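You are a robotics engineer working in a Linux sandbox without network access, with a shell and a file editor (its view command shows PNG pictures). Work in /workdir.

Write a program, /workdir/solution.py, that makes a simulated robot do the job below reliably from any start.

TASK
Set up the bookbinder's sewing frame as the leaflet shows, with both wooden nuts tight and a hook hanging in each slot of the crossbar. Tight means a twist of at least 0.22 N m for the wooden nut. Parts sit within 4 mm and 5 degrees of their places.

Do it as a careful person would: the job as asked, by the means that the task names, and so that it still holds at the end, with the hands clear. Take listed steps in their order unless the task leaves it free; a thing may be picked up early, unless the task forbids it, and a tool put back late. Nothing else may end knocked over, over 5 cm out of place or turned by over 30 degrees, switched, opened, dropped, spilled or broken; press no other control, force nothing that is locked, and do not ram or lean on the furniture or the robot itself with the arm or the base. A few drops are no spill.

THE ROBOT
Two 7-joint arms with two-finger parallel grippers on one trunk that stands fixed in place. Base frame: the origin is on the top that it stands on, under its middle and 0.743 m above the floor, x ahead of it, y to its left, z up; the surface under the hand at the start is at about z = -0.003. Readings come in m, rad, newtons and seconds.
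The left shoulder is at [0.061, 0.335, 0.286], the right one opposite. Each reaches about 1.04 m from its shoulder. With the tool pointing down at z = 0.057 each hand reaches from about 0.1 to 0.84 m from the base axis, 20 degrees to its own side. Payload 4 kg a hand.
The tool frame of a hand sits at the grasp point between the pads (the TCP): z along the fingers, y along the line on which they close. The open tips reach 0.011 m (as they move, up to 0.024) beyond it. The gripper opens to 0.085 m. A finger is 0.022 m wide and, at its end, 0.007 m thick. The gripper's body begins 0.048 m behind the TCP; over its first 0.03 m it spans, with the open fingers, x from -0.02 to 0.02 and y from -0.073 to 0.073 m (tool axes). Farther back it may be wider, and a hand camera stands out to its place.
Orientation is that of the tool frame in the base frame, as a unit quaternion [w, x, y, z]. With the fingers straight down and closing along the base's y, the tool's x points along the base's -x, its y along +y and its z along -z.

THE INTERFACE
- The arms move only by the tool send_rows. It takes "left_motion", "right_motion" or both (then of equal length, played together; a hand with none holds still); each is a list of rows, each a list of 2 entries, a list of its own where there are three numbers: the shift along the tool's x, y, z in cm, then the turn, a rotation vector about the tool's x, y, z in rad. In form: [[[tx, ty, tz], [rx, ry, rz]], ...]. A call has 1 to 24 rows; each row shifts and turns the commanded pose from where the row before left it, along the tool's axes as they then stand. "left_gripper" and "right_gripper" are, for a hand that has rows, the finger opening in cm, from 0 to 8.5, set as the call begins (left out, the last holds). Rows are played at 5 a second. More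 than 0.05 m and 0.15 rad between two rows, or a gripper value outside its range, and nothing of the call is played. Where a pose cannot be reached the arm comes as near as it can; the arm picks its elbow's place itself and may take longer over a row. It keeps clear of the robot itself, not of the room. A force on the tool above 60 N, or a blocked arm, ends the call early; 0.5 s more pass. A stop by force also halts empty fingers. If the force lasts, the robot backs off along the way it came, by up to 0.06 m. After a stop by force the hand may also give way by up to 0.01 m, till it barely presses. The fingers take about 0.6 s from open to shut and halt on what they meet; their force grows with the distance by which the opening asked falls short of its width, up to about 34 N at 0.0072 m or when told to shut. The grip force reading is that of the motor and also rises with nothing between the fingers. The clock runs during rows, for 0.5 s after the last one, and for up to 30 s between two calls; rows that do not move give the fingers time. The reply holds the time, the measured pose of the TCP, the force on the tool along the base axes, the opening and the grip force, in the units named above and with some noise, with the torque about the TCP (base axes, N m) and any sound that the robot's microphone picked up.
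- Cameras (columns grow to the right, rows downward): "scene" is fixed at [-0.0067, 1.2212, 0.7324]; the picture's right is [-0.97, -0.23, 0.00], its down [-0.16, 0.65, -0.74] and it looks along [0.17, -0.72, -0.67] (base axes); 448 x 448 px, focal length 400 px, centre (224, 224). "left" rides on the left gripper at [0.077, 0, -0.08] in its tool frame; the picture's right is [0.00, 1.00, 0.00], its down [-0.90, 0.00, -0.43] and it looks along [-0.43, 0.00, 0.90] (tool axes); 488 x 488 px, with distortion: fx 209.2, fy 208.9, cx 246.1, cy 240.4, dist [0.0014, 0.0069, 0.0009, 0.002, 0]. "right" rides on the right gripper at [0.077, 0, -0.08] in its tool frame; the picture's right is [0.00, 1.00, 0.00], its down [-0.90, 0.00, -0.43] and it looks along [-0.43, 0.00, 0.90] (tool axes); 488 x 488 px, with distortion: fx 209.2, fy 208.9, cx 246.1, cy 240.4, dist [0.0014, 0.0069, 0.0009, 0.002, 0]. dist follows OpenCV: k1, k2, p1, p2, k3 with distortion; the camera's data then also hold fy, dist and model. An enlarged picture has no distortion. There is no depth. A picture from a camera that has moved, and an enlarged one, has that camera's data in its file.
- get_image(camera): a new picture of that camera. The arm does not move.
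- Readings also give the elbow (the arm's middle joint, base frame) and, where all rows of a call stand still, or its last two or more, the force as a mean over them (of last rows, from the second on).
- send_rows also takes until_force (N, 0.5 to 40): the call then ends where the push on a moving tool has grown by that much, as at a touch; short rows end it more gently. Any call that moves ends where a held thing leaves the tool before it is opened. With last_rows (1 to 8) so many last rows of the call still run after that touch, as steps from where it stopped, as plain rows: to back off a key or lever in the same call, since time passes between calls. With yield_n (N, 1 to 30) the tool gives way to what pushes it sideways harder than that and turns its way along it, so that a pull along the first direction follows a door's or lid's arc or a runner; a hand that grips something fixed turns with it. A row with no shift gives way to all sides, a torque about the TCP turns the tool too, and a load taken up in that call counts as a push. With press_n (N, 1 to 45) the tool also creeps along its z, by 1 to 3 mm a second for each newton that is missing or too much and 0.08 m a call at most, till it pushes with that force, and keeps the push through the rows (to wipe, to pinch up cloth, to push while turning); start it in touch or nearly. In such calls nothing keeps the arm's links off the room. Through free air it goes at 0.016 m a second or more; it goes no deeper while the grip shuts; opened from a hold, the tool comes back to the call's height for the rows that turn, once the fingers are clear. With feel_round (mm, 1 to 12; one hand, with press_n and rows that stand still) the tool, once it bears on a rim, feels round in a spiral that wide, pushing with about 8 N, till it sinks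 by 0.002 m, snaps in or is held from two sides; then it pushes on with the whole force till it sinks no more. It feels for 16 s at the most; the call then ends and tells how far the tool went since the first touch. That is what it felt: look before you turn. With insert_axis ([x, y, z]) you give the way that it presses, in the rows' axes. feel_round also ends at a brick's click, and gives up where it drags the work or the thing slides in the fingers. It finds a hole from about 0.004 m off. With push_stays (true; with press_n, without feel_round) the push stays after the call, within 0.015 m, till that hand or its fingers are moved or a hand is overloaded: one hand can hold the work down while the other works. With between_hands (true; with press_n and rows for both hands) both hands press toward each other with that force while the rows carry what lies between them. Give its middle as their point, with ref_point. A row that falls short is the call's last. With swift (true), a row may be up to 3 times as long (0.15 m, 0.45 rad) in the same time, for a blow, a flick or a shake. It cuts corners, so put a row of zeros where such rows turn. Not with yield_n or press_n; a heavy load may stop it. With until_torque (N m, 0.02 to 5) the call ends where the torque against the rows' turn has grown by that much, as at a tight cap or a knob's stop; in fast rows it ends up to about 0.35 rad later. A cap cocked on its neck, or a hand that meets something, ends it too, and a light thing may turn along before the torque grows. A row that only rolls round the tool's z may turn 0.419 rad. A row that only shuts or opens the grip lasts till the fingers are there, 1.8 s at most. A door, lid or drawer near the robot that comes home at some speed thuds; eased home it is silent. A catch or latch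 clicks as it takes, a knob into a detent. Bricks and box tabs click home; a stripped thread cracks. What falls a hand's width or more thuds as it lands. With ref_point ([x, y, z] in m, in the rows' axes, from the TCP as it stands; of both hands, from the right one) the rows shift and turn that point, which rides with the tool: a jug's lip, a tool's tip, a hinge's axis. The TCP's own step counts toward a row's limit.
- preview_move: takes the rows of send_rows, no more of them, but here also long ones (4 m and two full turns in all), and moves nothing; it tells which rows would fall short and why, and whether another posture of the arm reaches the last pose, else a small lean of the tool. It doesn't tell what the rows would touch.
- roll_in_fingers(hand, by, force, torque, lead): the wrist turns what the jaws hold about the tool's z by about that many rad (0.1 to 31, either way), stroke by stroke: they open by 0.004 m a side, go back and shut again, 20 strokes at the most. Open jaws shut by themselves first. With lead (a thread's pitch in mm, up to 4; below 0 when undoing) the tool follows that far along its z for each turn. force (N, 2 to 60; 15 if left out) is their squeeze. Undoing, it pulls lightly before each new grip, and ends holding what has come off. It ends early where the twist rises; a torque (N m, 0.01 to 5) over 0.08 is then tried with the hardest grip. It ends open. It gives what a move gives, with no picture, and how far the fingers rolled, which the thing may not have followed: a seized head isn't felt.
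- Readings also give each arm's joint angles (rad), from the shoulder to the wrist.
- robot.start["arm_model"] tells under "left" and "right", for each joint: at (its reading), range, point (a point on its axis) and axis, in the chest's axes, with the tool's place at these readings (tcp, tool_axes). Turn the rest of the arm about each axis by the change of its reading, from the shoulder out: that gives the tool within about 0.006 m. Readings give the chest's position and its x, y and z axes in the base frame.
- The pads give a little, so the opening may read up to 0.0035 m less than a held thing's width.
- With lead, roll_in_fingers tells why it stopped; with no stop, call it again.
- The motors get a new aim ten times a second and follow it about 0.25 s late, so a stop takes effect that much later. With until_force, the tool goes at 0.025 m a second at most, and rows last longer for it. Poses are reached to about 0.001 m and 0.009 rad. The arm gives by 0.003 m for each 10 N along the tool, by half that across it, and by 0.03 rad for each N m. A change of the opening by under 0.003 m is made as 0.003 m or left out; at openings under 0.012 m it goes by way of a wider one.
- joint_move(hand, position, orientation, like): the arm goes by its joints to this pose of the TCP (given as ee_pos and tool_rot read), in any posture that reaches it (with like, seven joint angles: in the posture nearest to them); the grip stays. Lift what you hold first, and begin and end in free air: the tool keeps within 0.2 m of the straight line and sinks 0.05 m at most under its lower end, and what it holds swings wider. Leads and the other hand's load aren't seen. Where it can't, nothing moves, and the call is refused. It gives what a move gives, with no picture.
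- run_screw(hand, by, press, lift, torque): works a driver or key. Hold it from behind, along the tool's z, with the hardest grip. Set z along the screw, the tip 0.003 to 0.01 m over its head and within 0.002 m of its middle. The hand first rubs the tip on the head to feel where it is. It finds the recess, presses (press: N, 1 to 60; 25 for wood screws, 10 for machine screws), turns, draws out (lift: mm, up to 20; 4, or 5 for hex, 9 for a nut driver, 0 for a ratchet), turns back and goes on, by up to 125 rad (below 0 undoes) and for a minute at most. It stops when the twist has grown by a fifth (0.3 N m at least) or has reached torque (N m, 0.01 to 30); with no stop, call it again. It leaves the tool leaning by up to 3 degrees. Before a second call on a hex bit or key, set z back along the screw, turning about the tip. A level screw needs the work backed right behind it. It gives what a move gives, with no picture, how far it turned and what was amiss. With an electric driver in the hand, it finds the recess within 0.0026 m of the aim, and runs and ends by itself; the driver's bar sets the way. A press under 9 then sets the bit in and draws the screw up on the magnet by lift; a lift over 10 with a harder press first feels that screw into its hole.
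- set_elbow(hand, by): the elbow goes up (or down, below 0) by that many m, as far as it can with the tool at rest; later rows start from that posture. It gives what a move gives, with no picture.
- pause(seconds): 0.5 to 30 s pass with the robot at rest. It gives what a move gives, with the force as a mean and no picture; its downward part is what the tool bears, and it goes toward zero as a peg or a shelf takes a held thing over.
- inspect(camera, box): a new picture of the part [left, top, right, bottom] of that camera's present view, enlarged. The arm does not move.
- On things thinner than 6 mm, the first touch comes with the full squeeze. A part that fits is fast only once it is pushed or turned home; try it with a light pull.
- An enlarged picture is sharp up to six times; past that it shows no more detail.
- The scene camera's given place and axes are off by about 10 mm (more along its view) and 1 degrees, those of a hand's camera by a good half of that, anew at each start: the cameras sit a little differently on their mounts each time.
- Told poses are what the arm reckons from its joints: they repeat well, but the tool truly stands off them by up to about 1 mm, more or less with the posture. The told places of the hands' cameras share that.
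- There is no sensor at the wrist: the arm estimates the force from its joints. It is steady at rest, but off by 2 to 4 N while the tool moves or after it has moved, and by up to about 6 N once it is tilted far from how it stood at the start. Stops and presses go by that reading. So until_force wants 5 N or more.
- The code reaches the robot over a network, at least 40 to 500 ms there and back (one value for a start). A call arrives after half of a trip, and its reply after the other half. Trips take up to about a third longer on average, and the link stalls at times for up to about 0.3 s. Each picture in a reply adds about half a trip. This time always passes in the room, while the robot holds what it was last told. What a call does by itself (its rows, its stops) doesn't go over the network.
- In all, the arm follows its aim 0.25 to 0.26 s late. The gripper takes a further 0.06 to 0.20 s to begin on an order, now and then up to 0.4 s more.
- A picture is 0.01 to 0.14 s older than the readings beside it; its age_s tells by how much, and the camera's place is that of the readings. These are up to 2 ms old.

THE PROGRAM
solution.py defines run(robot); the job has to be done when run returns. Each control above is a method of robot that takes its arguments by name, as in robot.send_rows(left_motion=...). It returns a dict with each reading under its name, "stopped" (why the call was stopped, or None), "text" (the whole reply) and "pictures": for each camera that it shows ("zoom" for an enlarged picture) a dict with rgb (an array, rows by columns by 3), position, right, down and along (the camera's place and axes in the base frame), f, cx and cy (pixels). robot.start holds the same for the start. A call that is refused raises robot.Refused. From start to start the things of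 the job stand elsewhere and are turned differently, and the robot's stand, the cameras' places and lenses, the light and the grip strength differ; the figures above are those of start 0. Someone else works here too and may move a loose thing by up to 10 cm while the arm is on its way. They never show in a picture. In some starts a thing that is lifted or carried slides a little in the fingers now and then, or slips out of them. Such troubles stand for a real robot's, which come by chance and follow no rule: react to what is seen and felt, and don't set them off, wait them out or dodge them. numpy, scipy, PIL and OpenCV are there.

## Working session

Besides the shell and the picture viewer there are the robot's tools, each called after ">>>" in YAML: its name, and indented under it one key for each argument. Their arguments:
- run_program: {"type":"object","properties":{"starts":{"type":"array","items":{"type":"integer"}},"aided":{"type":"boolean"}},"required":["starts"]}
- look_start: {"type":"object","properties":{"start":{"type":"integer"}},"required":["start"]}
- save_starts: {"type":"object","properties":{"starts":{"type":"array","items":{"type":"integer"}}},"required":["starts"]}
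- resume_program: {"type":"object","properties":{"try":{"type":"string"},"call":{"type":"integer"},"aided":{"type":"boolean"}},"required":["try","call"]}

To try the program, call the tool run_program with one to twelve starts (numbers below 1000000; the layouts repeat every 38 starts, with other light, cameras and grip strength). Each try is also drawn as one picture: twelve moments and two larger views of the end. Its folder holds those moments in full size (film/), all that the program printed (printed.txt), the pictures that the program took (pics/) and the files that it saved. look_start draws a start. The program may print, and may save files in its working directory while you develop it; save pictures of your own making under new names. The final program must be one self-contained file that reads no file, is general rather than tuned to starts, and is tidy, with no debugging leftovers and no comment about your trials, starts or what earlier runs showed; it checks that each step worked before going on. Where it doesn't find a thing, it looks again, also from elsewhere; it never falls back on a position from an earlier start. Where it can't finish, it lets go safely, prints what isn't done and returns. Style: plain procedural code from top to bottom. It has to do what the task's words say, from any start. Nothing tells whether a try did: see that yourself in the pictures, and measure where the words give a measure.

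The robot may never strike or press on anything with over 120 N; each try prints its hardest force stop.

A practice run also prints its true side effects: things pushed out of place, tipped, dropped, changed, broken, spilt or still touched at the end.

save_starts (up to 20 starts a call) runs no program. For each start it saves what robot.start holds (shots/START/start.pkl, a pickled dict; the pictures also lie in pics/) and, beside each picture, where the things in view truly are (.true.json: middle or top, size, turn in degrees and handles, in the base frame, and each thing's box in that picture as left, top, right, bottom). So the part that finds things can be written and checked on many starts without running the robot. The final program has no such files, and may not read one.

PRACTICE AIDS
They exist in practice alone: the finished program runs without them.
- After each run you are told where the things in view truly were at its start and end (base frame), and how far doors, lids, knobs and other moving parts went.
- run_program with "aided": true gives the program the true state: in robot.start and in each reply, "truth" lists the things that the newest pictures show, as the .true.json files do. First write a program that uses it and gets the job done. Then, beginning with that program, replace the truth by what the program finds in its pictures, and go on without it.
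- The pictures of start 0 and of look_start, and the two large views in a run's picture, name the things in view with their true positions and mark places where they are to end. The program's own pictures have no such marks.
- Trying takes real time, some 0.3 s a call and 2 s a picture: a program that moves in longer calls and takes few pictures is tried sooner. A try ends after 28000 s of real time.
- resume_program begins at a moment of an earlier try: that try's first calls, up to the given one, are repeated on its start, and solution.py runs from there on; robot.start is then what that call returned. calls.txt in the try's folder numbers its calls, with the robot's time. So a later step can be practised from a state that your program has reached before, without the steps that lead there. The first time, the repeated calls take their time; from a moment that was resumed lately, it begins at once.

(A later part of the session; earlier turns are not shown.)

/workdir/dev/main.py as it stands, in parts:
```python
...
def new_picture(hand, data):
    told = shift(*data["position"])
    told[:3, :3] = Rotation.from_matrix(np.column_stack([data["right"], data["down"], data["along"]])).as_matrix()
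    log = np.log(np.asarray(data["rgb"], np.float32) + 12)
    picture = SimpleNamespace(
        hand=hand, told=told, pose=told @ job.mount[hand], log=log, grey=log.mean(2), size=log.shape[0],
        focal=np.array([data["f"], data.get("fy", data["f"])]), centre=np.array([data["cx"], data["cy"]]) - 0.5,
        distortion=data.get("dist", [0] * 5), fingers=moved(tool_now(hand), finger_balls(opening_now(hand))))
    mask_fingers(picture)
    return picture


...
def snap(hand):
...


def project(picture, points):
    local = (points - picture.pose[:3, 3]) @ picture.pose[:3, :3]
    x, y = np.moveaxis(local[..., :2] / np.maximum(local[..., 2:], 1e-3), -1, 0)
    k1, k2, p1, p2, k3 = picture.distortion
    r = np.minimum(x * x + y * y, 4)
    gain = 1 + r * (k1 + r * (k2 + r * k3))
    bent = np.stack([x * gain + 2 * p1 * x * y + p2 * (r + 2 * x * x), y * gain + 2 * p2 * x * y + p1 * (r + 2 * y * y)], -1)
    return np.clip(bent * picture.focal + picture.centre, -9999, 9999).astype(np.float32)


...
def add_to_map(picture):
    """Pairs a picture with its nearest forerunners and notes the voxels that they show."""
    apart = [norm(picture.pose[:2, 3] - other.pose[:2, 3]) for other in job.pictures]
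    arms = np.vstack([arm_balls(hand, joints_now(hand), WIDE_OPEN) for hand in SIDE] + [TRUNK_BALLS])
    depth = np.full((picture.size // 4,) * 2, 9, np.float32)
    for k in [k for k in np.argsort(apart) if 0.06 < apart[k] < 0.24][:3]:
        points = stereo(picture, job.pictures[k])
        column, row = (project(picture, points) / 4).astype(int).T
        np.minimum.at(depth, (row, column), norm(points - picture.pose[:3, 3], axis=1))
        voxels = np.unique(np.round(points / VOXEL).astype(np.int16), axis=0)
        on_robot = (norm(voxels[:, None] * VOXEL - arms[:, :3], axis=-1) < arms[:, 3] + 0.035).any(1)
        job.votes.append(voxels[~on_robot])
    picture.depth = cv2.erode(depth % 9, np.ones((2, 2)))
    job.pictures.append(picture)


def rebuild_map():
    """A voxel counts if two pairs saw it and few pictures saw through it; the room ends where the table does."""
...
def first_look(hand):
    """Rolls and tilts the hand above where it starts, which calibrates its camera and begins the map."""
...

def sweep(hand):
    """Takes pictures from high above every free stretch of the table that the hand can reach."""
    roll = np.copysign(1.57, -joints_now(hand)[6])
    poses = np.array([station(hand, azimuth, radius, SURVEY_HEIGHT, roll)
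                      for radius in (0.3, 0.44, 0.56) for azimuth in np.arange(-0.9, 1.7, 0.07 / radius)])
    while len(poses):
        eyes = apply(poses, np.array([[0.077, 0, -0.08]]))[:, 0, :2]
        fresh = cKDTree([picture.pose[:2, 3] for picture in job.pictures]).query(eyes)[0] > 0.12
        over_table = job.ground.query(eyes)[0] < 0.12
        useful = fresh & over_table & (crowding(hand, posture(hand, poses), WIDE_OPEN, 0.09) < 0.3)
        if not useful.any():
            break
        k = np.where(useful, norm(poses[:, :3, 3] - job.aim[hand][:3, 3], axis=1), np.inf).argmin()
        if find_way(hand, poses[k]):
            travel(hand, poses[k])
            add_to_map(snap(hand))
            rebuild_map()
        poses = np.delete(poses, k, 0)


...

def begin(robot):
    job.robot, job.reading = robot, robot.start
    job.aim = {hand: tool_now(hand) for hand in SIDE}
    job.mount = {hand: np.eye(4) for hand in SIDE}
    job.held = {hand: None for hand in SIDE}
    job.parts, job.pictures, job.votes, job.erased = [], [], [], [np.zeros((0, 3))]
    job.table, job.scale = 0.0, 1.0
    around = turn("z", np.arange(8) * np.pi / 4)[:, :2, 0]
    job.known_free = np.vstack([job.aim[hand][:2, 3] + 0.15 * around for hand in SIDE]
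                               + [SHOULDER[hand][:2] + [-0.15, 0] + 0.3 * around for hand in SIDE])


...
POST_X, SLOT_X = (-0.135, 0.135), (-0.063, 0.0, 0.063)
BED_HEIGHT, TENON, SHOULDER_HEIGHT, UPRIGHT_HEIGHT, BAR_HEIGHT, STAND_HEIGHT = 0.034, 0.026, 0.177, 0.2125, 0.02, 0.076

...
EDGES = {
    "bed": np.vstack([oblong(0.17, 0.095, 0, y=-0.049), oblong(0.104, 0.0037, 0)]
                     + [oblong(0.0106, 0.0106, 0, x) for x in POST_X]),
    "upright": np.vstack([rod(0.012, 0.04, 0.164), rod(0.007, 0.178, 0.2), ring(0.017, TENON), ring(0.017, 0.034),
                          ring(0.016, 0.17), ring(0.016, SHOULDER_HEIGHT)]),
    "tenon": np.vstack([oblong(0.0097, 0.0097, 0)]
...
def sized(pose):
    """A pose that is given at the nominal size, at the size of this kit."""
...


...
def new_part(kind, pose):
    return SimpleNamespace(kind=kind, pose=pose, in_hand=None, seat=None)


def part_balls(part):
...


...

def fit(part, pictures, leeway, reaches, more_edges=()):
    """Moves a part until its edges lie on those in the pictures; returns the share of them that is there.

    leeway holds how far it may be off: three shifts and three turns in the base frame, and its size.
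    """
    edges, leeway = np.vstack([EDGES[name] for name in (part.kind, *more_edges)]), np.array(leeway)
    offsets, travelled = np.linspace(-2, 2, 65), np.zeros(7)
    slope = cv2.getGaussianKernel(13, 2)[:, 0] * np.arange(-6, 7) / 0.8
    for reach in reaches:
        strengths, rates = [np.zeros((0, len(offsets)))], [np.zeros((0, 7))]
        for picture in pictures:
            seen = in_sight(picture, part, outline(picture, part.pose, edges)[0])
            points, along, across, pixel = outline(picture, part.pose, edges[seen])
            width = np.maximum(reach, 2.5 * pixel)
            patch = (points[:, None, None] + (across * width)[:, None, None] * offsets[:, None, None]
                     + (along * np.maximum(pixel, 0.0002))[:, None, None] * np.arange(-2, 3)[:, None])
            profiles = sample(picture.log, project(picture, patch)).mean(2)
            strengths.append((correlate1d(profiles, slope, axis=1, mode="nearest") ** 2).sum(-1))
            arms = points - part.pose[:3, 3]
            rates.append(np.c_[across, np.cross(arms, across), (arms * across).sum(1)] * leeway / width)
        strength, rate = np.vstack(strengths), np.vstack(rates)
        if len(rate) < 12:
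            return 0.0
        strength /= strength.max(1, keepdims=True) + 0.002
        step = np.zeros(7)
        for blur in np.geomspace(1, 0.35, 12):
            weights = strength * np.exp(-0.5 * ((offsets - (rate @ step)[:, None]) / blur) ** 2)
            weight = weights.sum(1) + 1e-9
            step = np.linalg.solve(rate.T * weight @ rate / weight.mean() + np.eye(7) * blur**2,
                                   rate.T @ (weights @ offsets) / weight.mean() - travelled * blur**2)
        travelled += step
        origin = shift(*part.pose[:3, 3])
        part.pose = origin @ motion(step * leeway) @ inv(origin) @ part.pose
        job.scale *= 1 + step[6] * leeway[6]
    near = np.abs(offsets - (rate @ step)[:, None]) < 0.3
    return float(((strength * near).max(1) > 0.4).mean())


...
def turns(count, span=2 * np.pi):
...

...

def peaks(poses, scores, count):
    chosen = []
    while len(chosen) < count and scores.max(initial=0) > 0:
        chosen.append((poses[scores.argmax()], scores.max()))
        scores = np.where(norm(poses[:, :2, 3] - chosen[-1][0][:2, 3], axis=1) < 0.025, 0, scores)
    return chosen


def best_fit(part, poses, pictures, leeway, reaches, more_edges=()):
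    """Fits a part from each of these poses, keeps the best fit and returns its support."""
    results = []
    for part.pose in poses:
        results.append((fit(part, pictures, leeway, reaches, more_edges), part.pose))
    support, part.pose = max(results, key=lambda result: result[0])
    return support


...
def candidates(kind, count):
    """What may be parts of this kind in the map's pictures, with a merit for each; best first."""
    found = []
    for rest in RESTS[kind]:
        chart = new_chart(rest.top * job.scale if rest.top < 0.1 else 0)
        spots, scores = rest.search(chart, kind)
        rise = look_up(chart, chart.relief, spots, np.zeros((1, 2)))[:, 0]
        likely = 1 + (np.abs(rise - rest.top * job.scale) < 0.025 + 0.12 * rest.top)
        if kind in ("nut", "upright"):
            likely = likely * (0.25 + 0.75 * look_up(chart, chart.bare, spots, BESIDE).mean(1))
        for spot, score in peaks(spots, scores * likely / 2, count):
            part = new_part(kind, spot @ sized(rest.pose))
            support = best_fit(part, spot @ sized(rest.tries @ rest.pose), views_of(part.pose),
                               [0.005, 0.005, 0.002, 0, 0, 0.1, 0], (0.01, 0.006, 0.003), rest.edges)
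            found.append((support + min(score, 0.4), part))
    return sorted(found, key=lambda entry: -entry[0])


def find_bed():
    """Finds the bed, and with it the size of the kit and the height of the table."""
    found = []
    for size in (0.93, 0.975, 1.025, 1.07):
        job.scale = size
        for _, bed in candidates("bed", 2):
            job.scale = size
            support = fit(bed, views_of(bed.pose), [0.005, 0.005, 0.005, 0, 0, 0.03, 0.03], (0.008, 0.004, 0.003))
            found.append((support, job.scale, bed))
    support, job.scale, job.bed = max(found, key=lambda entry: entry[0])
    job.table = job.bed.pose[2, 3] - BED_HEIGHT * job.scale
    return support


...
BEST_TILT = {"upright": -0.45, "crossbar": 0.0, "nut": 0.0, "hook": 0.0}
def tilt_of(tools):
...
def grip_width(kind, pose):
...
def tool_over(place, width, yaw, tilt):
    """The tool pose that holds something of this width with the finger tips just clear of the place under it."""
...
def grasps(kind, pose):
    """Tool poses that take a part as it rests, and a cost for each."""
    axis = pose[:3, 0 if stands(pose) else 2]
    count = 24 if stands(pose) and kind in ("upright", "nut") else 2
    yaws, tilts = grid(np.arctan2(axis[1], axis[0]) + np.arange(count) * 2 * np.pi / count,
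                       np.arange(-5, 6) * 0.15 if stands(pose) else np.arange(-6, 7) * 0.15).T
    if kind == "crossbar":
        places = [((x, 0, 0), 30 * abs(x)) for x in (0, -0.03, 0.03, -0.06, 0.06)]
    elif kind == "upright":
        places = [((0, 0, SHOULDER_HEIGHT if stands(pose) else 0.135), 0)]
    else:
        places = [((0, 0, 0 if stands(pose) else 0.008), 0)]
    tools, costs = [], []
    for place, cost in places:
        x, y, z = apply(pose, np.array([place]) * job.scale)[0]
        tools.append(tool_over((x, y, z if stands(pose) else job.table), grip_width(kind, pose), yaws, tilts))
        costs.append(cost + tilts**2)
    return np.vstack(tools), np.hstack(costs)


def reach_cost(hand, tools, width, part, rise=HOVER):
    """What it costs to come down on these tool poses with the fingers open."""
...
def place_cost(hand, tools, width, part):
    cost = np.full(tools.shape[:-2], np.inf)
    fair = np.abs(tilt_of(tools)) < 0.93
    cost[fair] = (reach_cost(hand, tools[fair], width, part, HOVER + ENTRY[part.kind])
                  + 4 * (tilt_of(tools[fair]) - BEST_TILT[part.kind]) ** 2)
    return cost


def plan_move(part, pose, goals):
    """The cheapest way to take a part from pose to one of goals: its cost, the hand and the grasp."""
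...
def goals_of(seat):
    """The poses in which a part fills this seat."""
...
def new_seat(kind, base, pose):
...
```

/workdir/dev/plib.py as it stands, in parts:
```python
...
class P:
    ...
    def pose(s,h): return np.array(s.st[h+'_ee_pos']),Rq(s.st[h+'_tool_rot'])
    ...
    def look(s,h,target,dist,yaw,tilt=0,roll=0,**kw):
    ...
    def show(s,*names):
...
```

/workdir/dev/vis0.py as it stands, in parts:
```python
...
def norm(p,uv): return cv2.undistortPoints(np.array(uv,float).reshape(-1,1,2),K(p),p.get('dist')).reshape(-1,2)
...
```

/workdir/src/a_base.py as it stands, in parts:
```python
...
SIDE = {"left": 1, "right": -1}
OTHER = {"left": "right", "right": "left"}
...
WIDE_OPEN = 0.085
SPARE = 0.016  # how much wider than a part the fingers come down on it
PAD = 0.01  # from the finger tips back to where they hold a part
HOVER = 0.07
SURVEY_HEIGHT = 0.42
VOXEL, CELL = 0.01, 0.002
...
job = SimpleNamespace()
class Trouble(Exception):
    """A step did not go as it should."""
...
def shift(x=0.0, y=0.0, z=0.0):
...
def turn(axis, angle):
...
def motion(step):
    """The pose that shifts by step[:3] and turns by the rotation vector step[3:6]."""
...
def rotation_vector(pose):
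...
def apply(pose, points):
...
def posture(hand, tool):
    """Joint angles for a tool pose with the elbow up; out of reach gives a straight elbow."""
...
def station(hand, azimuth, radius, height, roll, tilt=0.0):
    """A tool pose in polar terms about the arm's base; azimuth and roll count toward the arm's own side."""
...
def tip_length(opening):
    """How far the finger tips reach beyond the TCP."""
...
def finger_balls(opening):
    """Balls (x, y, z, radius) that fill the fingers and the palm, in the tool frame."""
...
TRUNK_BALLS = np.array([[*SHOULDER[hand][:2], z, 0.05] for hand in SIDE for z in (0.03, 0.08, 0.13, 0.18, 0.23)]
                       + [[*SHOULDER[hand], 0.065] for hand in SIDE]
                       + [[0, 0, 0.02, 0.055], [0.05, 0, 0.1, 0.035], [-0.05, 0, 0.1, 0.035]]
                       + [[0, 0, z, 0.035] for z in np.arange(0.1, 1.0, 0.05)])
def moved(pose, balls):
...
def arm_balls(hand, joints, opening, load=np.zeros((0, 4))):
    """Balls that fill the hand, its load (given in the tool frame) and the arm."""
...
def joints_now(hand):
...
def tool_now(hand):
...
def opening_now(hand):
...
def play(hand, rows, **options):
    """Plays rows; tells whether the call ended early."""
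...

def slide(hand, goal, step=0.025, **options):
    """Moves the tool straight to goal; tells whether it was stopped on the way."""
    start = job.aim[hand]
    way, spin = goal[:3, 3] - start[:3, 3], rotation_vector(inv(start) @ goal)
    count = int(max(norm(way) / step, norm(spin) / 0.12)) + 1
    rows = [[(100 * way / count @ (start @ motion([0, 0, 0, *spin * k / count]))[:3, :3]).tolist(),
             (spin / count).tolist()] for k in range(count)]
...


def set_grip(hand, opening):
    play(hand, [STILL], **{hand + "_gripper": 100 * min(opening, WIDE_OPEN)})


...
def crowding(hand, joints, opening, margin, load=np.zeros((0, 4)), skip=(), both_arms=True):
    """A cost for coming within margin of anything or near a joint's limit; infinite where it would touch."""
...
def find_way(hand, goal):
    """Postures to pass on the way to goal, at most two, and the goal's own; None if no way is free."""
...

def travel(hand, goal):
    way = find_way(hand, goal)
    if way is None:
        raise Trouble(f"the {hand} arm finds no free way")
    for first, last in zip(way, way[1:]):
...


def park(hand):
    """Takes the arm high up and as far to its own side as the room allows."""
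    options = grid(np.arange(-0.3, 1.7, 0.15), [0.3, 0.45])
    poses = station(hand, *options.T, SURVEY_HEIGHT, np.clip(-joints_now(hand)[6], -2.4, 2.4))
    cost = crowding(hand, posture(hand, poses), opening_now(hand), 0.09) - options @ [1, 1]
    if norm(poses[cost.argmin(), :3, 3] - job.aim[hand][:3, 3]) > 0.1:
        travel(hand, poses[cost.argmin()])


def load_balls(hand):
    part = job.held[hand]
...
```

```bash
cd /workdir; python - <<'E'
s=open('/workdir/src/a_base.py').read()
old=s[s.index('def slide('):s.index('def set_grip')]
new='''def follow(hand, poses, **options):
    """Moves the tool through these poses, a row each; tells whether it was stopped on the way."""
    steps = inv([job.aim[hand], *poses[:-1]]) @ poses
    rows = np.stack([100 * steps[:, :3, 3], rotation_vector(steps)], 1).tolist()
    job.aim[hand] = poses[-1]
    return any(play(hand, rows[k:k + 24], **options) for k in range(0, len(rows), 24))


def slide(hand, goal, step=0.025, **options):
    """Moves the tool straight to goal; tells whether it was stopped on the way."""
    start = job.aim[hand]
    way, spin = goal[:3, 3] - start[:3, 3], rotation_vector(inv(start) @ goal)
    shares = np.linspace(0, 1, int(max(norm(way) / step, norm(spin) / 0.12)) + 2)[1:]
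    return follow(hand, [shift(*way * share) @ start @ motion([0, 0, 0, *spin * share]) for share in shares], **options)


'''
s=s.replace(old,new)
open('/workdir/src/a_base.py','w').write(s)

s=open('/workdir/src/b_see.py').read()
s=s.replace("fingers=moved(tool_now(hand), finger_balls(opening_now(hand))))","fingers=moved(tool_now(hand), finger_balls(opening_now(hand))))")
s=s.replace('''def project(picture, points):''','''def look(hand, balls):
    """A picture and an enlargement of each of these balls (x, y, z, radius), taken once the arm has settled."""
    job.reading = job.robot.pause(seconds=0.5)
    pictures = [snap(hand)]
    for ball in balls:
        wide = pictures[0]
        half = np.clip(wide.focal[0] * ball[3] / max(apply(inv(wide.pose), ball[None, :3])[0, 2], 0.02), wide.size / 12, wide.size / 3)
        middle = np.clip(project(wide, ball[:3]), half, wide.size - half)
        reply = job.robot.inspect(camera=hand, box=np.r_[middle - half, middle + half].round().astype(int).tolist())
        pictures.append(new_picture(hand, reply["pictures"]["zoom"]))
    return pictures


def project(picture, points):''')
s=s.replace("arms = np.vstack([arm_balls(hand, joints_now(hand), WIDE_OPEN) for hand in SIDE] + [TRUNK_BALLS])","arms = np.vstack([arm_balls(hand, joints_now(hand), WIDE_OPEN, load_balls(hand)) for hand in SIDE] + [TRUNK_BALLS])")
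old=s[s.index('def sweep('):s.index('def begin(')]
new='''def sweep(hand, spot, reach):
    """Takes pictures from high above every free stretch of the table within reach of spot."""
    roll = np.copysign(1.57 - 0.6 * (job.surveys % 3), -joints_now(hand)[6])
    poses = np.array([station(hand, azimuth, radius, SURVEY_HEIGHT, roll)
                      for radius in (0.3, 0.44, 0.56) for azimuth in np.arange(-0.9, 1.7, 0.07 / radius)])
    while len(poses):
        eyes = apply(poses, np.array([[0.077, 0, -0.08]]))[:, 0, :2]
        fresh = cKDTree([(9, 9)] + [picture.pose[:2, 3] for picture in job.pictures]).query(eyes)[0] > 0.12
        wanted = fresh & (job.ground.query(eyes)[0] < 0.12) & (norm(eyes - spot, axis=1) < reach)
        wanted &= crowding(hand, posture(hand, poses), WIDE_OPEN, 0.09, both_arms=False) < 0.3
        if not wanted.any():
            break
        k = np.where(wanted, norm(poses[:, :3, 3] - job.aim[hand][:3, 3], axis=1), np.inf).argmin()
        park(OTHER[hand])
        if find_way(hand, poses[k]):
            travel(hand, poses[k])
            add_to_map(snap(hand))
            rebuild_map()
        poses = np.delete(poses, k, 0)


def survey(spot=(0, 0), reach=9.0):
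    """Maps the table within reach of spot anew; the first time, the cameras are calibrated too."""
    if job.surveys:
        job.votes, job.pictures = [np.round(job.cloud / VOXEL).astype(np.int16)] * 4, []
        job.erased = [np.zeros((0, 3))] + [part_balls(part)[:, :3] for part in job.parts]
    else:
        for hand in SIDE:
            slide(hand, shift(z=SURVEY_HEIGHT - job.aim[hand][2, 3]) @ job.aim[hand], 0.04)
        for hand in SIDE:
            first_look(hand)
    for hand in sorted(SIDE, key=lambda hand: norm(job.aim[hand][:2, 3] - spot)) if job.surveys else SIDE:
        sweep(hand, spot, reach)
    job.surveys += 1


'''
s=s.replace(old,new)
s=s.replace("    job.table, job.scale = 0.0, 1.0\n","    job.table, job.scale, job.surveys = 0.0, 1.0, 0\n    job.bed, job.seats, job.doubts, job.lost_at = None, [], [], None\n    job.parked = {hand: False for hand in SIDE}\n")
open('/workdir/src/b_see.py','w').write(s)

s=open('/workdir/src/a_base.py').read()
s=s.replace('''    """Takes the arm high up and as far to its own side as the room allows."""
''','''    """Takes the arm high up and as far to its own side as the room allows."""
    if job.parked[hand]:
        return
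''')
s=s.replace('''        travel(hand, poses[cost.argmin()])

''','''        travel(hand, poses[cost.argmin()])
    job.parked[hand] = True

''')
s=s.replace('''def travel(hand, goal):
    way = find_way(hand, goal)
''','''def travel(hand, goal):
    job.parked[hand] = False
    way = find_way(hand, goal)
''')
open('/workdir/src/a_base.py','w').write(s)

s=open('/workdir/src/c_parts.py').read()
s=s.replace("def fit(part, pictures, leeway, reaches, more_edges=()):","def fit(part, pictures, leeway, reaches, names):")
s=s.replace("    leeway holds how far it may be off: three shifts and three turns in the base frame, and its size.","    leeway holds how far it may be off: three shifts and three turns in the base frame, a turn about its own\n    axis, and its size. Edges are sought within each of reaches in turn; names picks them from EDGES.")
s=s.replace("np.vstack([EDGES[name] for name in (part.kind, *more_edges)])","np.vstack([EDGES[name] for name in names])")
s=s.replace("np.zeros(7)","np.zeros(8)").replace("np.zeros((0, 7))","np.zeros((0, 8))").replace("np.eye(7)","np.eye(8)")
s=s.replace("rates.append(np.c_[across, np.cross(arms, across), (arms * across).sum(1)] * leeway / width)","levers = np.cross(arms, across)\n            rates.append(np.c_[across, levers, levers @ part.pose[:3, 2], (arms * across).sum(1)] * leeway / width)")
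s=s.replace("part.pose = origin @ motion(step * leeway) @ inv(origin) @ part.pose\n        job.scale *= 1 + step[6] * leeway[6]","part.pose = origin @ motion(step * leeway) @ inv(origin) @ part.pose @ turn(\"z\", step[6] * leeway[6])\n        job.scale *= 1 + step[7] * leeway[7]")
s=s.replace("in_hand=None, seat=None)","in_hand=None, seat=None, tight=False)")
open('/workdir/src/c_parts.py','w').write(s)

s=open('/workdir/src/d_find.py').read()
s=s.replace("def best_fit(part, poses, pictures, leeway, reaches, more_edges=()):","def best_fit(part, poses, pictures, leeway, reaches, names):").replace("fit(part, pictures, leeway, reaches, more_edges), part.pose","fit(part, pictures, leeway, reaches, names), part.pose")
s=s.replace("[0.005, 0.005, 0.002, 0, 0, 0.1, 0], (0.01, 0.006, 0.003), rest.edges)","[0.005, 0.005, 0.002, 0, 0, 0.1, 0, 0], (0.01, 0.006, 0.003), (kind, *rest.edges))")
s=s.replace("[0.005, 0.005, 0.005, 0, 0, 0.03, 0.03], (0.008, 0.004, 0.003))","[0.005, 0.005, 0.005, 0, 0, 0.03, 0, 0.03], (0.008, 0.004, 0.003), [\"bed\"])")
s=s[:s.index('    support, job.scale, job.bed = max')]+'''    support, job.scale, bed = max(found, key=lambda entry: entry[0], default=(0, 1.0, None))
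    if support < 0.8:
        raise Trouble("the bed is not to be seen")
    job.bed, job.table = bed, bed.pose[2, 3] - BED_HEIGHT * job.scale
    rebuild_map()


def take_stock():
    """Finds the parts that are not known; each then is an obstacle by its own shape, no longer by the map."""
    for kind, count in COUNT.items():
        if len(parts_of(kind)) < count:
            ranked = [(merit - 0.25 * sum(norm(part.pose[:3, 3] - spot) < 0.015 for spot in job.doubts), part)
                      for merit, part in candidates(kind, count + 5)]
            for merit, part in sorted(ranked, key=lambda entry: -entry[0]):
                centres = part_balls(part)[:, :3]
                known = cKDTree(np.vstack([TRUNK_BALLS, *map(part_balls, job.parts)])[:, :3]).query(centres)[0].min() < 0.018
                if merit > 0.75 and not known and len(parts_of(kind)) < count:
                    job.parts.append(part)
                    job.erased.append(centres)
            rebuild_map()


def parts_of(kind):
    return [part for part in job.parts if part.kind == kind]
'''
s=s.replace('''def peaks(''','''COUNT = {"crossbar": 1, "upright": 2, "nut": 2, "hook": 3}


def peaks(''')
open('/workdir/src/d_find.py','w').write(s)

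s=open('/workdir/src/e_plan.py').read()
s=s.replace("costs.append(cost + tilts**2)","costs.append(cost + 0 * tilts)")
s=s.replace("+ 4 * (tilt_of(tools[fair]) - BEST_TILT[part.kind]) ** 2)","+ 3 * np.abs(tilt_of(tools[fair]) - BEST_TILT[part.kind]))")
s+='''

def plan_turning(nut):
    """The hand and the tool poses, a tenth of a rad apart, of a long and free stroke that tightens the nut."""
    place, width, options = goals_of(nut.seat)[0, :3, 3], grip_width("nut", nut.pose), []
    for hand in SIDE:
        for tilt in np.arange(-4, 5) * 0.15:
            yaws = np.arange(0, -9.5, -0.1)
            tools = tool_over(place, width, yaws, tilt + 0 * yaws)
            jumps = np.abs(np.diff(posture(hand, tools), axis=0)).max(-1) > 0.4
            costs = np.where(jumps, np.inf, reach_cost(hand, tools[:-1], width, nut))
            for count in (32, 24, 16, 8):
                worst = np.lib.stride_tricks.sliding_window_view(costs, count).max(1)
                options.append((worst.min() + 3 * abs(tilt) + 30 / count, hand, tools[worst.argmin():][:count]))
    cost, hand, stroke = min(options, key=lambda option: option[0])
    if np.isinf(cost):
        raise Trouble("no hand can turn the nut")
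    return hand, stroke
'''
open('/workdir/src/e_plan.py','w').write(s)
E
cat > src/f_do.py <<'E'


# ---------------------------------------------------------------- looking closely

CLOSE_UPS = {"upright": [[0, 0, 0.185, 0.04], [0, 0, 0.02, 0.04]], "crossbar": [[0, 0, 0.02, 0.09]],
             "nut": [[0, 0, 0.012, 0.04]], "hook": [[0, 0, -0.015, 0.05]]}
CLOSE_REACHES = (0.008, 0.004, 0.002, 0.001)
LEAST_SUPPORT = 0.5


def close_ups(part):
    return moved(part.pose, np.array(CLOSE_UPS[part.kind]) * job.scale)


def measure(part, poses, pictures, leeway, names):
    """Fits a part to close pictures, an upright's tenon included; returns the support."""
    support = best_fit(part, poses, pictures, leeway, CLOSE_REACHES, names)
    if part.kind == "upright":
        best_fit(part, part.pose @ turns(6, np.pi / 2), pictures, [0, 0, 0, 0, 0, 0, 0.15, 0], CLOSE_REACHES[1:], ["tenon"])
    return support


def measure_resting(hand, part):
    """Measures a part that rests on something; tells whether it is there."""
    names = [part.kind] + ["rail"] * (part.kind == "hook")
    pictures, before = look(hand, close_ups(part)), part.pose
    support = measure(part, [before], pictures, [0.005, 0.005, 0.002, 0, 0, 0.1, 0, 0], names)
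    if support < LEAST_SUPPORT:
        part.pose = before
    return support >= LEAST_SUPPORT


def measure_held(hand, pictures):
    """Measures how the part sits in the fingers, where it may have slid and turned."""
    part, tool = job.held[hand], tool_now(hand)
    pads = shift(z=tip_length(opening_now(hand)) - PAD)
    poses = tool @ pads @ turn("y", np.array([0, -0.07, 0.07, -0.15, 0.15])) @ inv(pads) @ part.in_hand
    names = [part.kind] + ["wire"] * (part.kind == "hook")
    if measure(part, poses, pictures, [0.002, 0.002, 0.002, 0.03, 0.03, 0.03, 0, 0], names) < LEAST_SUPPORT:
        raise Trouble(f"the {part.kind} is not to be seen in the fingers")
    part.in_hand = inv(tool) @ part.pose


def measure_base(base, pictures):
    """Measures the bed or the seated crossbar; what is built on it goes along."""
    before = base.pose
    if fit(base, pictures, [0.004, 0.004, 0.001, 0, 0, 0.02, 0, 0], CLOSE_REACHES, [base.kind]) < 0.7:
        base.pose = before
        raise Trouble(f"the {base.kind} is not where it was")
    for part in job.parts:
        if part.seat and part.seat.base is base:
            part.pose = base.pose @ inv(before) @ part.pose


def lose(part):
    """Forgets a part, so that it is sought anew around where it last was."""
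    job.parts = [other for other in job.parts if other is not part]
    job.held = {hand: None if held is part else held for hand, held in job.held.items()}
    job.lost_at = part.pose[:2, 3]


# ---------------------------------------------------------------- handling the parts

def pick_up(part, seat):
    """Goes over a part, measures it, grips it so that it can reach the seat, and lifts it; returns the hand."""
    measured = False
    for _ in range(4):
        cost, hand, grasp = plan_move(part, part.pose, goals_of(seat))
        if np.isinf(cost):
            raise Trouble(f"no grasp takes the {part.kind} to its place")
        hover = shift(z=HOVER) @ grasp
        change = inv(job.aim[hand]) @ hover
        if measured and norm(change[:3, 3]) < 0.02 and norm(rotation_vector(change)) < 0.35:
            break
        park(OTHER[hand])
        travel(hand, hover)
        measured = measure_resting(hand, part)
        if not measured:
            job.doubts.append(part.pose[:3, 3])
            lose(part)
            raise Trouble(f"the {part.kind} is not where it was")
    else:
        raise Trouble(f"the {part.kind} keeps moving")
    width = grip_width(part.kind, part.pose)
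    slide(hand, hover, **{hand + "_gripper": 100 * (width + SPARE)})
    if slide(hand, grasp, 0.005, until_force=7) and tool_now(hand)[2, 3] > grasp[2, 3] + 0.003:
        raise Trouble(f"the fingers met something on their way to the {part.kind}")
    set_grip(hand, 0)
    if not -0.005 < opening_now(hand) - width < 0.002:
        set_grip(hand, width + SPARE)
        raise Trouble(f"the fingers missed the {part.kind}")
    job.held[hand], part.in_hand, part.width = part, inv(grasp) @ part.pose, width
    if slide(hand, shift(z=HOVER + 0.02) @ grasp, 0.01):
        raise Trouble(f"lifting the {part.kind} was stopped: {job.reading['stopped']}")
    return hand


def lower(hand, goal, entry):
    """Lowers the held part toward goal, truing its line on the way; returns how far it stops above goal."""
    part, correction = job.held[hand], np.zeros(2)
    for height in entry + np.array([0.024, 0.016, 0.009, 0.004]):
        slide(hand, shift(*correction, height) @ goal @ inv(part.in_hand), 0.015)
        tip = apply(inv(goal) @ tool_now(hand) @ part.in_hand, np.array([[0, 0, -entry * (part.kind == "hook")]]))[0]
        correction -= goal[:2, :2] @ tip[:2]
    slide(hand, shift(*correction, -0.003) @ goal @ inv(part.in_hand), 0.003, until_force=6)
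    return (tool_now(hand) @ part.in_hand)[2, 3] - goal[2, 3]


def put_down(hand, seat):
    """Carries the held part over its seat, measures both, lowers it home and lets go."""
    part = job.held[hand]
    costs = place_cost(hand, goals_of(seat) @ inv(part.in_hand), part.width, part)
    if np.isinf(costs.min()):
        raise Trouble(f"the {part.kind} cannot reach its place as it is held")
    way_round = costs.argmin()
    travel(hand, shift(z=seat.entry + HOVER - 0.02) @ goals_of(seat)[way_round] @ inv(part.in_hand))
    for _ in range(4):
        part.pose = tool_now(hand) @ part.in_hand
        pictures = look(hand, np.vstack([close_ups(part), [*goals_of(seat)[0, :2, 3], goals_of(seat)[0, 2, 3] + seat.entry * (part.kind == "upright"), 0.045]]))
        measure_held(hand, pictures)
        measure_base(seat.base, pictures)
        goal = min(goals_of(seat), key=lambda goal: norm(rotation_vector(inv(goal) @ part.pose)))
        short = lower(hand, goal, seat.entry)
        if short < (0.012 if part.kind == "nut" else 0.004):
            break
        print(f"the {part.kind} stopped {1000 * short:.0f} mm short")
        slide(hand, shift(z=seat.entry + HOVER - 0.02) @ goal @ inv(part.in_hand))
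    else:
        raise Trouble(f"the {part.kind} does not go in")
    part.pose, part.seat = shift(z=max(short, 0)) @ goal, seat
    set_grip(hand, part.width + SPARE)
    job.held[hand] = None
    slide(hand, shift(z=HOVER) @ job.aim[hand], 0.015)
    set_grip(hand, WIDE_OPEN)
    if not measure_resting(hand, part):
        raise Trouble(f"the {part.kind} is not in its place")


def tighten(nut):
    """Turns a nut down stroke by stroke, until the twist has stopped two strokes in a row."""
    hand, stroke = plan_turning(nut)
    park(OTHER[hand])
    travel(hand, shift(z=HOVER) @ stroke[0])
    if not measure_resting(hand, nut):
        raise Trouble("the nut is not on its pin")
    stroke = shift(*(nut.pose - goals_of(nut.seat)[0])[:2, 3]) @ stroke
    sinking = shift(z=-np.arange(len(stroke)) * 0.1 * PITCH / (2 * np.pi)) @ stroke
    opening = grip_width("nut", nut.pose) + SPARE
    set_grip(hand, opening)
    if slide(hand, stroke[0], 0.005, until_force=7):
        raise Trouble("the fingers met something on their way to the nut")
    stops = 0
    for _ in range(550 // len(stroke)):
        set_grip(hand, 0)
        stops = stops + 1 if follow(hand, sinking[1:], until_torque=0.35) else 0
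        set_grip(hand, opening)
        if stops == 2:
            nut.tight = True
            break
        reached = norm(rotation_vector(inv(stroke) @ job.aim[hand]), axis=1).argmin()
        follow(hand, stroke[reached::-1])
    slide(hand, shift(z=HOVER) @ job.aim[hand], 0.015)
    set_grip(hand, WIDE_OPEN)
    measure_resting(hand, nut)
    if not nut.tight:
        raise Trouble("the nut does not come tight")


# ---------------------------------------------------------------- the job

def open_seats():
    """The empty seats of the leaflet's next step."""
    bar = next(iter(parts_of("crossbar")), None)
    steps = [("upright", job.bed, shift(POST_X, 0, -TENON)), ("crossbar", job.bed, shift([0], 0, SHOULDER_HEIGHT - TENON)),
             ("nut", bar, shift(POST_X, 0, BAR_HEIGHT)), ("hook", bar, shift(SLOT_X, 0, BAR_HEIGHT))]
    for kind, base, poses in steps:
        taken = [part.seat.pose for part in parts_of(kind) if part.seat]
        seats = [new_seat(kind, base, pose) for pose in sized(poses) if all(norm(pose - other) > 0.02 for other in taken)]
        if seats:
            return seats
    return []


def next_step():
    """Does the next thing that the job needs; returns False if nothing is left."""
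    if job.bed is None:
        survey()
        find_bed()
        take_stock()
        return True
    for nut in parts_of("nut"):
        if nut.seat and not nut.tight:
            tighten(nut)
            return True
    seats = open_seats()
    if not seats:
        return False
    loose = [part for part in parts_of(seats[0].kind) if not part.seat]
    if len(loose) < len(seats):
        spot, job.lost_at = job.lost_at, None
        survey() if spot is None else survey(spot, 0.3)
        take_stock()
        if len(parts_of(seats[0].kind)) < COUNT[seats[0].kind]:
            raise Trouble(f"a {seats[0].kind} is not to be seen")
        return True
    part, seat = min(((part, seat) for part in loose for seat in seats),
                     key=lambda pair: plan_move(pair[0], pair[0].pose, goals_of(pair[1]))[0])
    put_down(pick_up(part, seat), seat)
    return True


def back_off():
    """After trouble: takes the hands up from the work and forgets what has left the fingers."""
    for hand in SIDE:
        part = job.held[hand]
        if part and opening_now(hand) < part.width - 0.006:
            part.pose = tool_now(hand) @ part.in_hand
            lose(part)
        if not job.parked[hand]:
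            slide(hand, shift(z=0.05) @ job.aim[hand], 0.015)
        if job.held[hand] is None:
            set_grip(hand, WIDE_OPEN)


def run(robot):
    begin(robot)
    troubles = 0
    while troubles < 12:
        try:
            if not next_step():
                break
        except Trouble as trouble:
            print("Trouble:", trouble)
            troubles += 1
            back_off()
    for hand in SIDE:
        park(hand)
E
sed -i 's/^BED_HEIGHT, TENON/PITCH = 0.002\nBED_HEIGHT, TENON/' src/c_parts.py
cat > dev/wrap.py <<'E'
"""Development wrapper: runs dev/main.py, logs against the truth and saves what the fits saw."""
import sys,pickle,time,traceback,copy,os
import numpy as np
np.set_printoptions(precision=1,suppress=True,linewidth=200,legacy='1.25')
NAME={'bed':'sewing frame bed','upright':'frame upright','crossbar':'crossbar','nut':'wooden nut','hook':'tape hook'}
CENTRE={'bed':(0,-.049,-.017),'upright':(0,0,.10625),'crossbar':(0,0,.01),'nut':(0,0,.0125),'hook':(0,0,-.018)}
def go(robot,M,stop_after=None,max_trouble=99):
    j=M.job; log=open('log.txt','w'); truth={'now':[],'all':[]}; recs=[]; t0=time.time()
    def L(*a): print('%6.1f'%j.reading.get('time',0),*a,file=log,flush=True)
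    class Spy:
        start=robot.start; Refused=robot.Refused
        def __getattr__(s,name):
            f=getattr(robot,name)
            def g(**kw):
                r=f(**kw)
                if r.get('truth') and r.get('pictures'):
                    if name!='inspect': truth['now']=list(r['truth'])
                    for t in r['truth']:
                        if not any(t['name']==u['name'] and np.allclose(t['centre'],u['centre'],atol=.003) for u in truth['all']): truth['all'].append(t)
                if name in('send_rows','joint_move','roll_in_fingers'):
                    h=kw.get('hand') or ('left' if 'left_motion' in kw else 'right')
                    extra=[l[:170] for l in r['text'].split('\n') if l and not l.startswith(('left_','right_','chest','time','left joints','right joints','stopped'))]
                    opts={k:v for k,v in kw.items() if k not in(h+'_motion','hand','position','orientation','like')}
                    if r['stopped'] or extra or opts: print('%6.1f'%r['time'],'  ',name[:5],h[0],opts,'p',r[h+'_ee_pos'],'F',r[h+'_force'],'M',r[h+'_moment'],'w',r[h+'_grip_width'],(r['stopped'] or '')[:120],extra or '',file=log,flush=True)
                return r
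            return g
    np_=M.new_picture
    def new_picture(hand,data):
        p=np_(hand,data); p.data=dict(data,rgb=np.asarray(data['rgb'],np.uint8)); p.reading={k:v for k,v in j.reading.items() if k not in('pictures','text','truth')}; return p
    M.new_picture=new_picture
    def err(part):
        c=M.apply(part.pose,np.array([CENTRE[part.kind]])*j.scale)[0]; ts=[t for t in truth['now'] if t['name']==NAME[part.kind]] or [t for t in truth['all'] if t['name']==NAME[part.kind]]
        if not ts: return 'at %s'%(c*1000)
        t=min(ts,key=lambda t:np.linalg.norm(c-t['centre'])); sym={'upright':90,'nut':1}.get(part.kind,180); yaw=np.degrees(np.arctan2(part.pose[1,0],part.pose[0,0]))
        return 'at %s err %s yaw %.1f tilt %.1f/%s'%((c*1000).round(),(c-t['centre'])*1000,(yaw-t['yaw']+sym/2)%sym-sym/2,np.degrees(np.arccos(min(1,part.pose[2,2]))),t['tilt'])
    def record(tag,part,before,pictures,support):
        L(tag,part.kind,'sup %.2f'%support,'moved',(part.pose-before)[:3,3]*1000,err(part))
        recs.append(dict(tag=tag,kind=part.kind,before=before,after=part.pose,support=support,pictures=[(p.hand,p.data,p.reading) for p in pictures],truth=truth['now'],scale=j.scale,table=j.table,mount=dict(j.mount),others=[(q.kind,q.pose) for q in j.parts if q is not part]))
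    me=M.measure
    def measure(part,poses,pictures,*a,**k):
        b=poses[0]; s=me(part,poses,pictures,*a,**k); record('held' if any(part is q for q in j.held.values()) else 'rest',part,b,pictures,s); return s
    M.measure=measure
    mb=M.measure_base
    def measure_base(base,pictures,*a):
        b=base.pose; f=M.fit; got=[]
        M.fit=lambda *a:(got.append(f(*a)),got[-1])[1]
        try: return mb(base,pictures,*a)
        finally: M.fit=f; record('base',base,b,pictures,max(got,default=0))
    M.measure_base=measure_base
    ts=M.take_stock; surveys=[]
    def take_stock():
        known=list(j.parts); snap=dict(raw=[(p.hand,p.data,p.reading) for p in j.pictures],depths=[p.depth for p in j.pictures],votes=list(j.votes),cloud=j.cloud,mount=dict(j.mount),known_free=j.known_free,reading=j.pictures[-1].reading if j.pictures else None,truth=list(truth['all']),scale=j.scale,table=j.table,parts=[(q.kind,q.pose) for q in j.parts])
        pickle.dump(snap,open('survey%s.pkl'%(len(surveys) or ''),'wb')); surveys.append(1); ts(); truth['now']=[]
        L('stock scale %.4f table %.1f'%(j.scale,j.table*1000),'bed',err(j.bed))
        for p in j.parts:
            if not any(p is q for q in known): L('  found',p.kind,err(p))
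    M.take_stock=take_stock
    def traced(name,show=lambda r:''):
        f=getattr(M,name)
        def g(*a,**k):
            L('>',name,*[x if isinstance(x,str) else getattr(x,'kind','') for x in a])
            try: r=f(*a,**k)
            except M.Trouble as e: L('!!',name,e); raise
            if show(r): L('<',name,show(r))
            return r
        setattr(M,name,g)
    for n in('survey','put_down','tighten'): traced(n)
    traced('pick_up',lambda h:'%s tilt %.0f'%(h,np.degrees(M.tilt_of(j.aim[h])))); traced('lower',lambda r:'short %.1f'%(r*1000))
    traced('plan_turning',lambda r:'%s tilt %.0f n %d'%(r[0],np.degrees(M.tilt_of(r[1][0])),len(r[1])))
    bo=M.back_off; count=[]
    def back_off(*a):
        count.append(1)
        if len(count)>max_trouble: raise KeyboardInterrupt
        return bo(*a)
    M.back_off=back_off
    try: M.run(Spy())
    except KeyboardInterrupt: print('stopped by the wrapper')
    except Exception: traceback.print_exc(file=log); print(traceback.format_exc()[-400:])
    pickle.dump(recs,open('fits.pkl','wb')); L('end; real %.0f s, cpu %.0f s'%(time.time()-t0,time.process_time()))
E
cat > solution.py <<'E'
import sys; sys.path.insert(0,'/workdir/dev')
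import main as M, wrap
def run(robot): wrap.go(robot,M,max_trouble=2)
E
python dev/build.py; python -c "
import sys; sys.path.insert(0,'dev'); import main"; python -m pyflakes dev/main.py 2>&1 | head
```

```text
python3.13: No module named pyflakes
```

>>> run_program:
  starts: [4,23,0]
  aided: true

```text
start 4: the program ran to its end; ended at 311 s after 140 calls; force stops 0; side effects: sf post1 is still touched; picture: runs/015_start4/film.png
truly, at the start (base frame, m): sewing frame bed middle [0.451, 0.342, 0.015], turned 133.0 degrees; frame upright middle [0.463, 0.722, 0.11], turned 68.0 degrees; frame upright middle [0.571, 0.758, 0.11], turned -169.0 degrees; crossbar middle [0.782, 0.538, 0.007], turned 51.0 degrees; tape hook middle [0.255, 0.205, 0.057], turned -122.0 degrees; tape hook middle [0.224, 0.155, 0.057], turned -122.0 degrees; tape hook middle [0.193, 0.104, 0.057], turned -122.0 degrees; wooden nut middle [0.412, 0.606, 0.01], turned -13.0 degrees; wooden nut middle [0.601, 0.622, 0.01], turned 80.0 degrees; hook stand middle [0.224, 0.155, 0.037], turned -122.0 degrees; leaflet middle [0.649, 0.044, 0.136], turned -135.0 degrees; letter o type middle [0.18, -0.05, 0.013], turned -131.0 degrees; letter a type middle [0.142, -0.017, 0.013], turned -131.0 degrees; letter p type middle [0.151, -0.084, 0.013], turned -131.0 degrees; letter e type middle [0.113, -0.051, 0.013], turned -131.0 degrees; letter r type middle [0.121, -0.118, 0.013], turned -131.0 degrees
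truly, at the end (base frame, m): sewing frame bed middle [0.451, 0.342, 0.015], turned 133.0 degrees; frame upright middle [0.429, 0.13, 0.032], turned -41.0 degrees; frame upright middle [0.571, 0.758, 0.2], turned -169.0 degrees; crossbar middle [0.782, 0.538, 0.007], turned 51.0 degrees; tape hook middle [0.255, 0.205, 0.057], turned -122.0 degrees; tape hook middle [0.224, 0.155, 0.057], turned -122.0 degrees; tape hook middle [0.193, 0.104, 0.057], turned -122.0 degrees; wooden nut middle [0.412, 0.606, 0.01], turned -13.0 degrees; wooden nut middle [0.601, 0.622, 0.01], turned 80.0 degrees; upright stand middle [0.7, 0.592, 0.014], turned -131.0 degrees; leaflet middle [0.171, -0.493, 0.136], turned -131.0 degrees
the upright stopped 5 mm short
the upright stopped 7 mm short
the upright stopped 8 mm short
the upright stopped 9 mm short
Trouble: the upright does not go in
Trouble: the upright is not where it was
Trouble: the left arm refused a move: it found no way there; nothing moved
stopped by the wrapper

start 23: the program ran to its end; ended at 300 s after 160 calls; force stops 0; side effects: none; picture: runs/015_start23/film.png
truly, at the start (base frame, m): sewing frame bed middle [0.444, 0.312, 0.01], turned -67.0 degrees; frame upright middle [0.48, 0.541, 0.095], turned 14.0 degrees; frame upright middle [0.591, 0.524, 0.095], turned -121.0 degrees; crossbar middle [0.655, 0.369, 0.003], turned -47.0 degrees; tape hook middle [0.237, 0.169, 0.048], turned -136.0 degrees; tape hook middle [0.199, 0.133, 0.048], turned -136.0 degrees; tape hook middle [0.161, 0.096, 0.048], turned -136.0 degrees; wooden nut middle [0.621, 0.62, 0.006], turned -162.0 degrees; wooden nut middle [0.727, 0.392, 0.006], turned -167.0 degrees; leaflet middle [0.608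, -0.003, 0.117], turned -130.0 degrees; upright stand middle [0.717, 0.536, 0.009], turned -134.0 degrees; hook stand middle [0.199, 0.133, 0.03], turned -136.0 degrees; letter o type middle [0.167, -0.073, 0.012], turned -134.0 degrees; letter a type middle [0.128, -0.035, 0.012], turned -134.0 degrees; letter p type middle [0.133, -0.107, 0.012], turned -134.0 degrees; letter e type middle [0.095, -0.069, 0.012], turned -134.0 degrees
truly, at the end (base frame, m): sewing frame bed middle [0.444, 0.312, 0.01], turned -67.0 degrees; frame upright middle [0.437, 0.449, 0.103], turned 23.0 degrees; frame upright middle [0.613, 0.178, 0.074], turned 86.0 degrees; crossbar middle [0.655, 0.369, 0.003], turned -47.0 degrees; tape hook middle [0.237, 0.169, 0.048], turned -136.0 degrees; tape hook middle [0.199, 0.133, 0.048], turned -136.0 degrees; tape hook middle [0.161, 0.096, 0.048], turned -136.0 degrees; wooden nut middle [0.727, 0.392, 0.006], turned -167.0 degrees; leaflet middle [0.609, -0.003, 0.117], turned -130.0 degrees
the upright stopped 6 mm short
the upright stopped 33 mm short
the upright stopped 33 mm short
the upright stopped 33 mm short
Trouble: the upright does not go in
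Trouble: the upright is not where it was
Trouble: no grasp takes the upright to its place
stopped by the wrapper

start 0: the program ran to its end; ended at 275 s after 162 calls; force stops 0; side effects: none; picture: runs/015_start0/film.png
truly, at the start (base frame, m): sewing frame bed middle [0.341, 0.372, 0.014], turned 169.0 degrees; frame upright middle [0.312, 0.546, 0.102], turned 53.0 degrees; frame upright middle [0.07, 0.58, 0.102], turned 114.0 degrees; crossbar middle [0.37, 0.646, 0.007], turned -4.0 degrees; tape hook middle [0.181, 0.187, 0.053], turned -103.0 degrees; tape hook middle [0.169, 0.134, 0.053], turned -103.0 degrees; tape hook middle [0.156, 0.081, 0.053], turned -103.0 degrees; wooden nut middle [0.195, 0.774, 0.009], turned 150.0 degrees; wooden nut middle [0.185, 0.896, 0.009], turned 32.0 degrees; letter o type middle [0.339, -0.04, 0.014], turned -93.0 degrees; letter a type middle [0.289, -0.037, 0.014], turned -93.0 degrees; letter p type middle [0.337, -0.085, 0.014], turned -93.0 degrees; letter e type middle [0.286, -0.082, 0.014], turned -93.0 degrees; hook stand middle [0.169, 0.134, 0.035], turned -103.0 degrees; letter r type middle [0.334, -0.129, 0.014], turned -93.0 degrees; letter g type middle [0.284, -0.127, 0.014], turned -93.0 degrees
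truly, at the end (base frame, m): sewing frame bed middle [0.341, 0.372, 0.014], turned 169.0 degrees; frame upright middle [0.227, 0.216, 0.017], turned -145.0 degrees; frame upright middle [0.463, 0.298, 0.11], turned -11.0 degrees; crossbar middle [0.37, 0.646, 0.007], turned -4.0 degrees; tape hook middle [0.179, 0.183, 0.053], turned -104.0 degrees; tape hook middle [0.168, 0.134, 0.053], turned -103.0 degrees; tape hook middle [0.156, 0.081, 0.053], turned -103.0 degrees; wooden nut middle [0.195, 0.774, 0.009], turned 150.0 degrees; wooden nut middle [0.185, 0.896, 0.009], turned 32.0 degrees; leaflet middle [0.603, -0.395, 0.135], turned -93.0 degrees; steel chase middle [0.29, -0.377, 0.006], turned -93.0 degrees
the upright stopped 6 mm short
the upright stopped 8 mm short
the upright stopped 9 mm short
the upright stopped 9 mm short
Trouble: the upright does not go in
Trouble: the upright is not where it was
Trouble: no grasp takes the upright to its place
stopped by the wrapper
```

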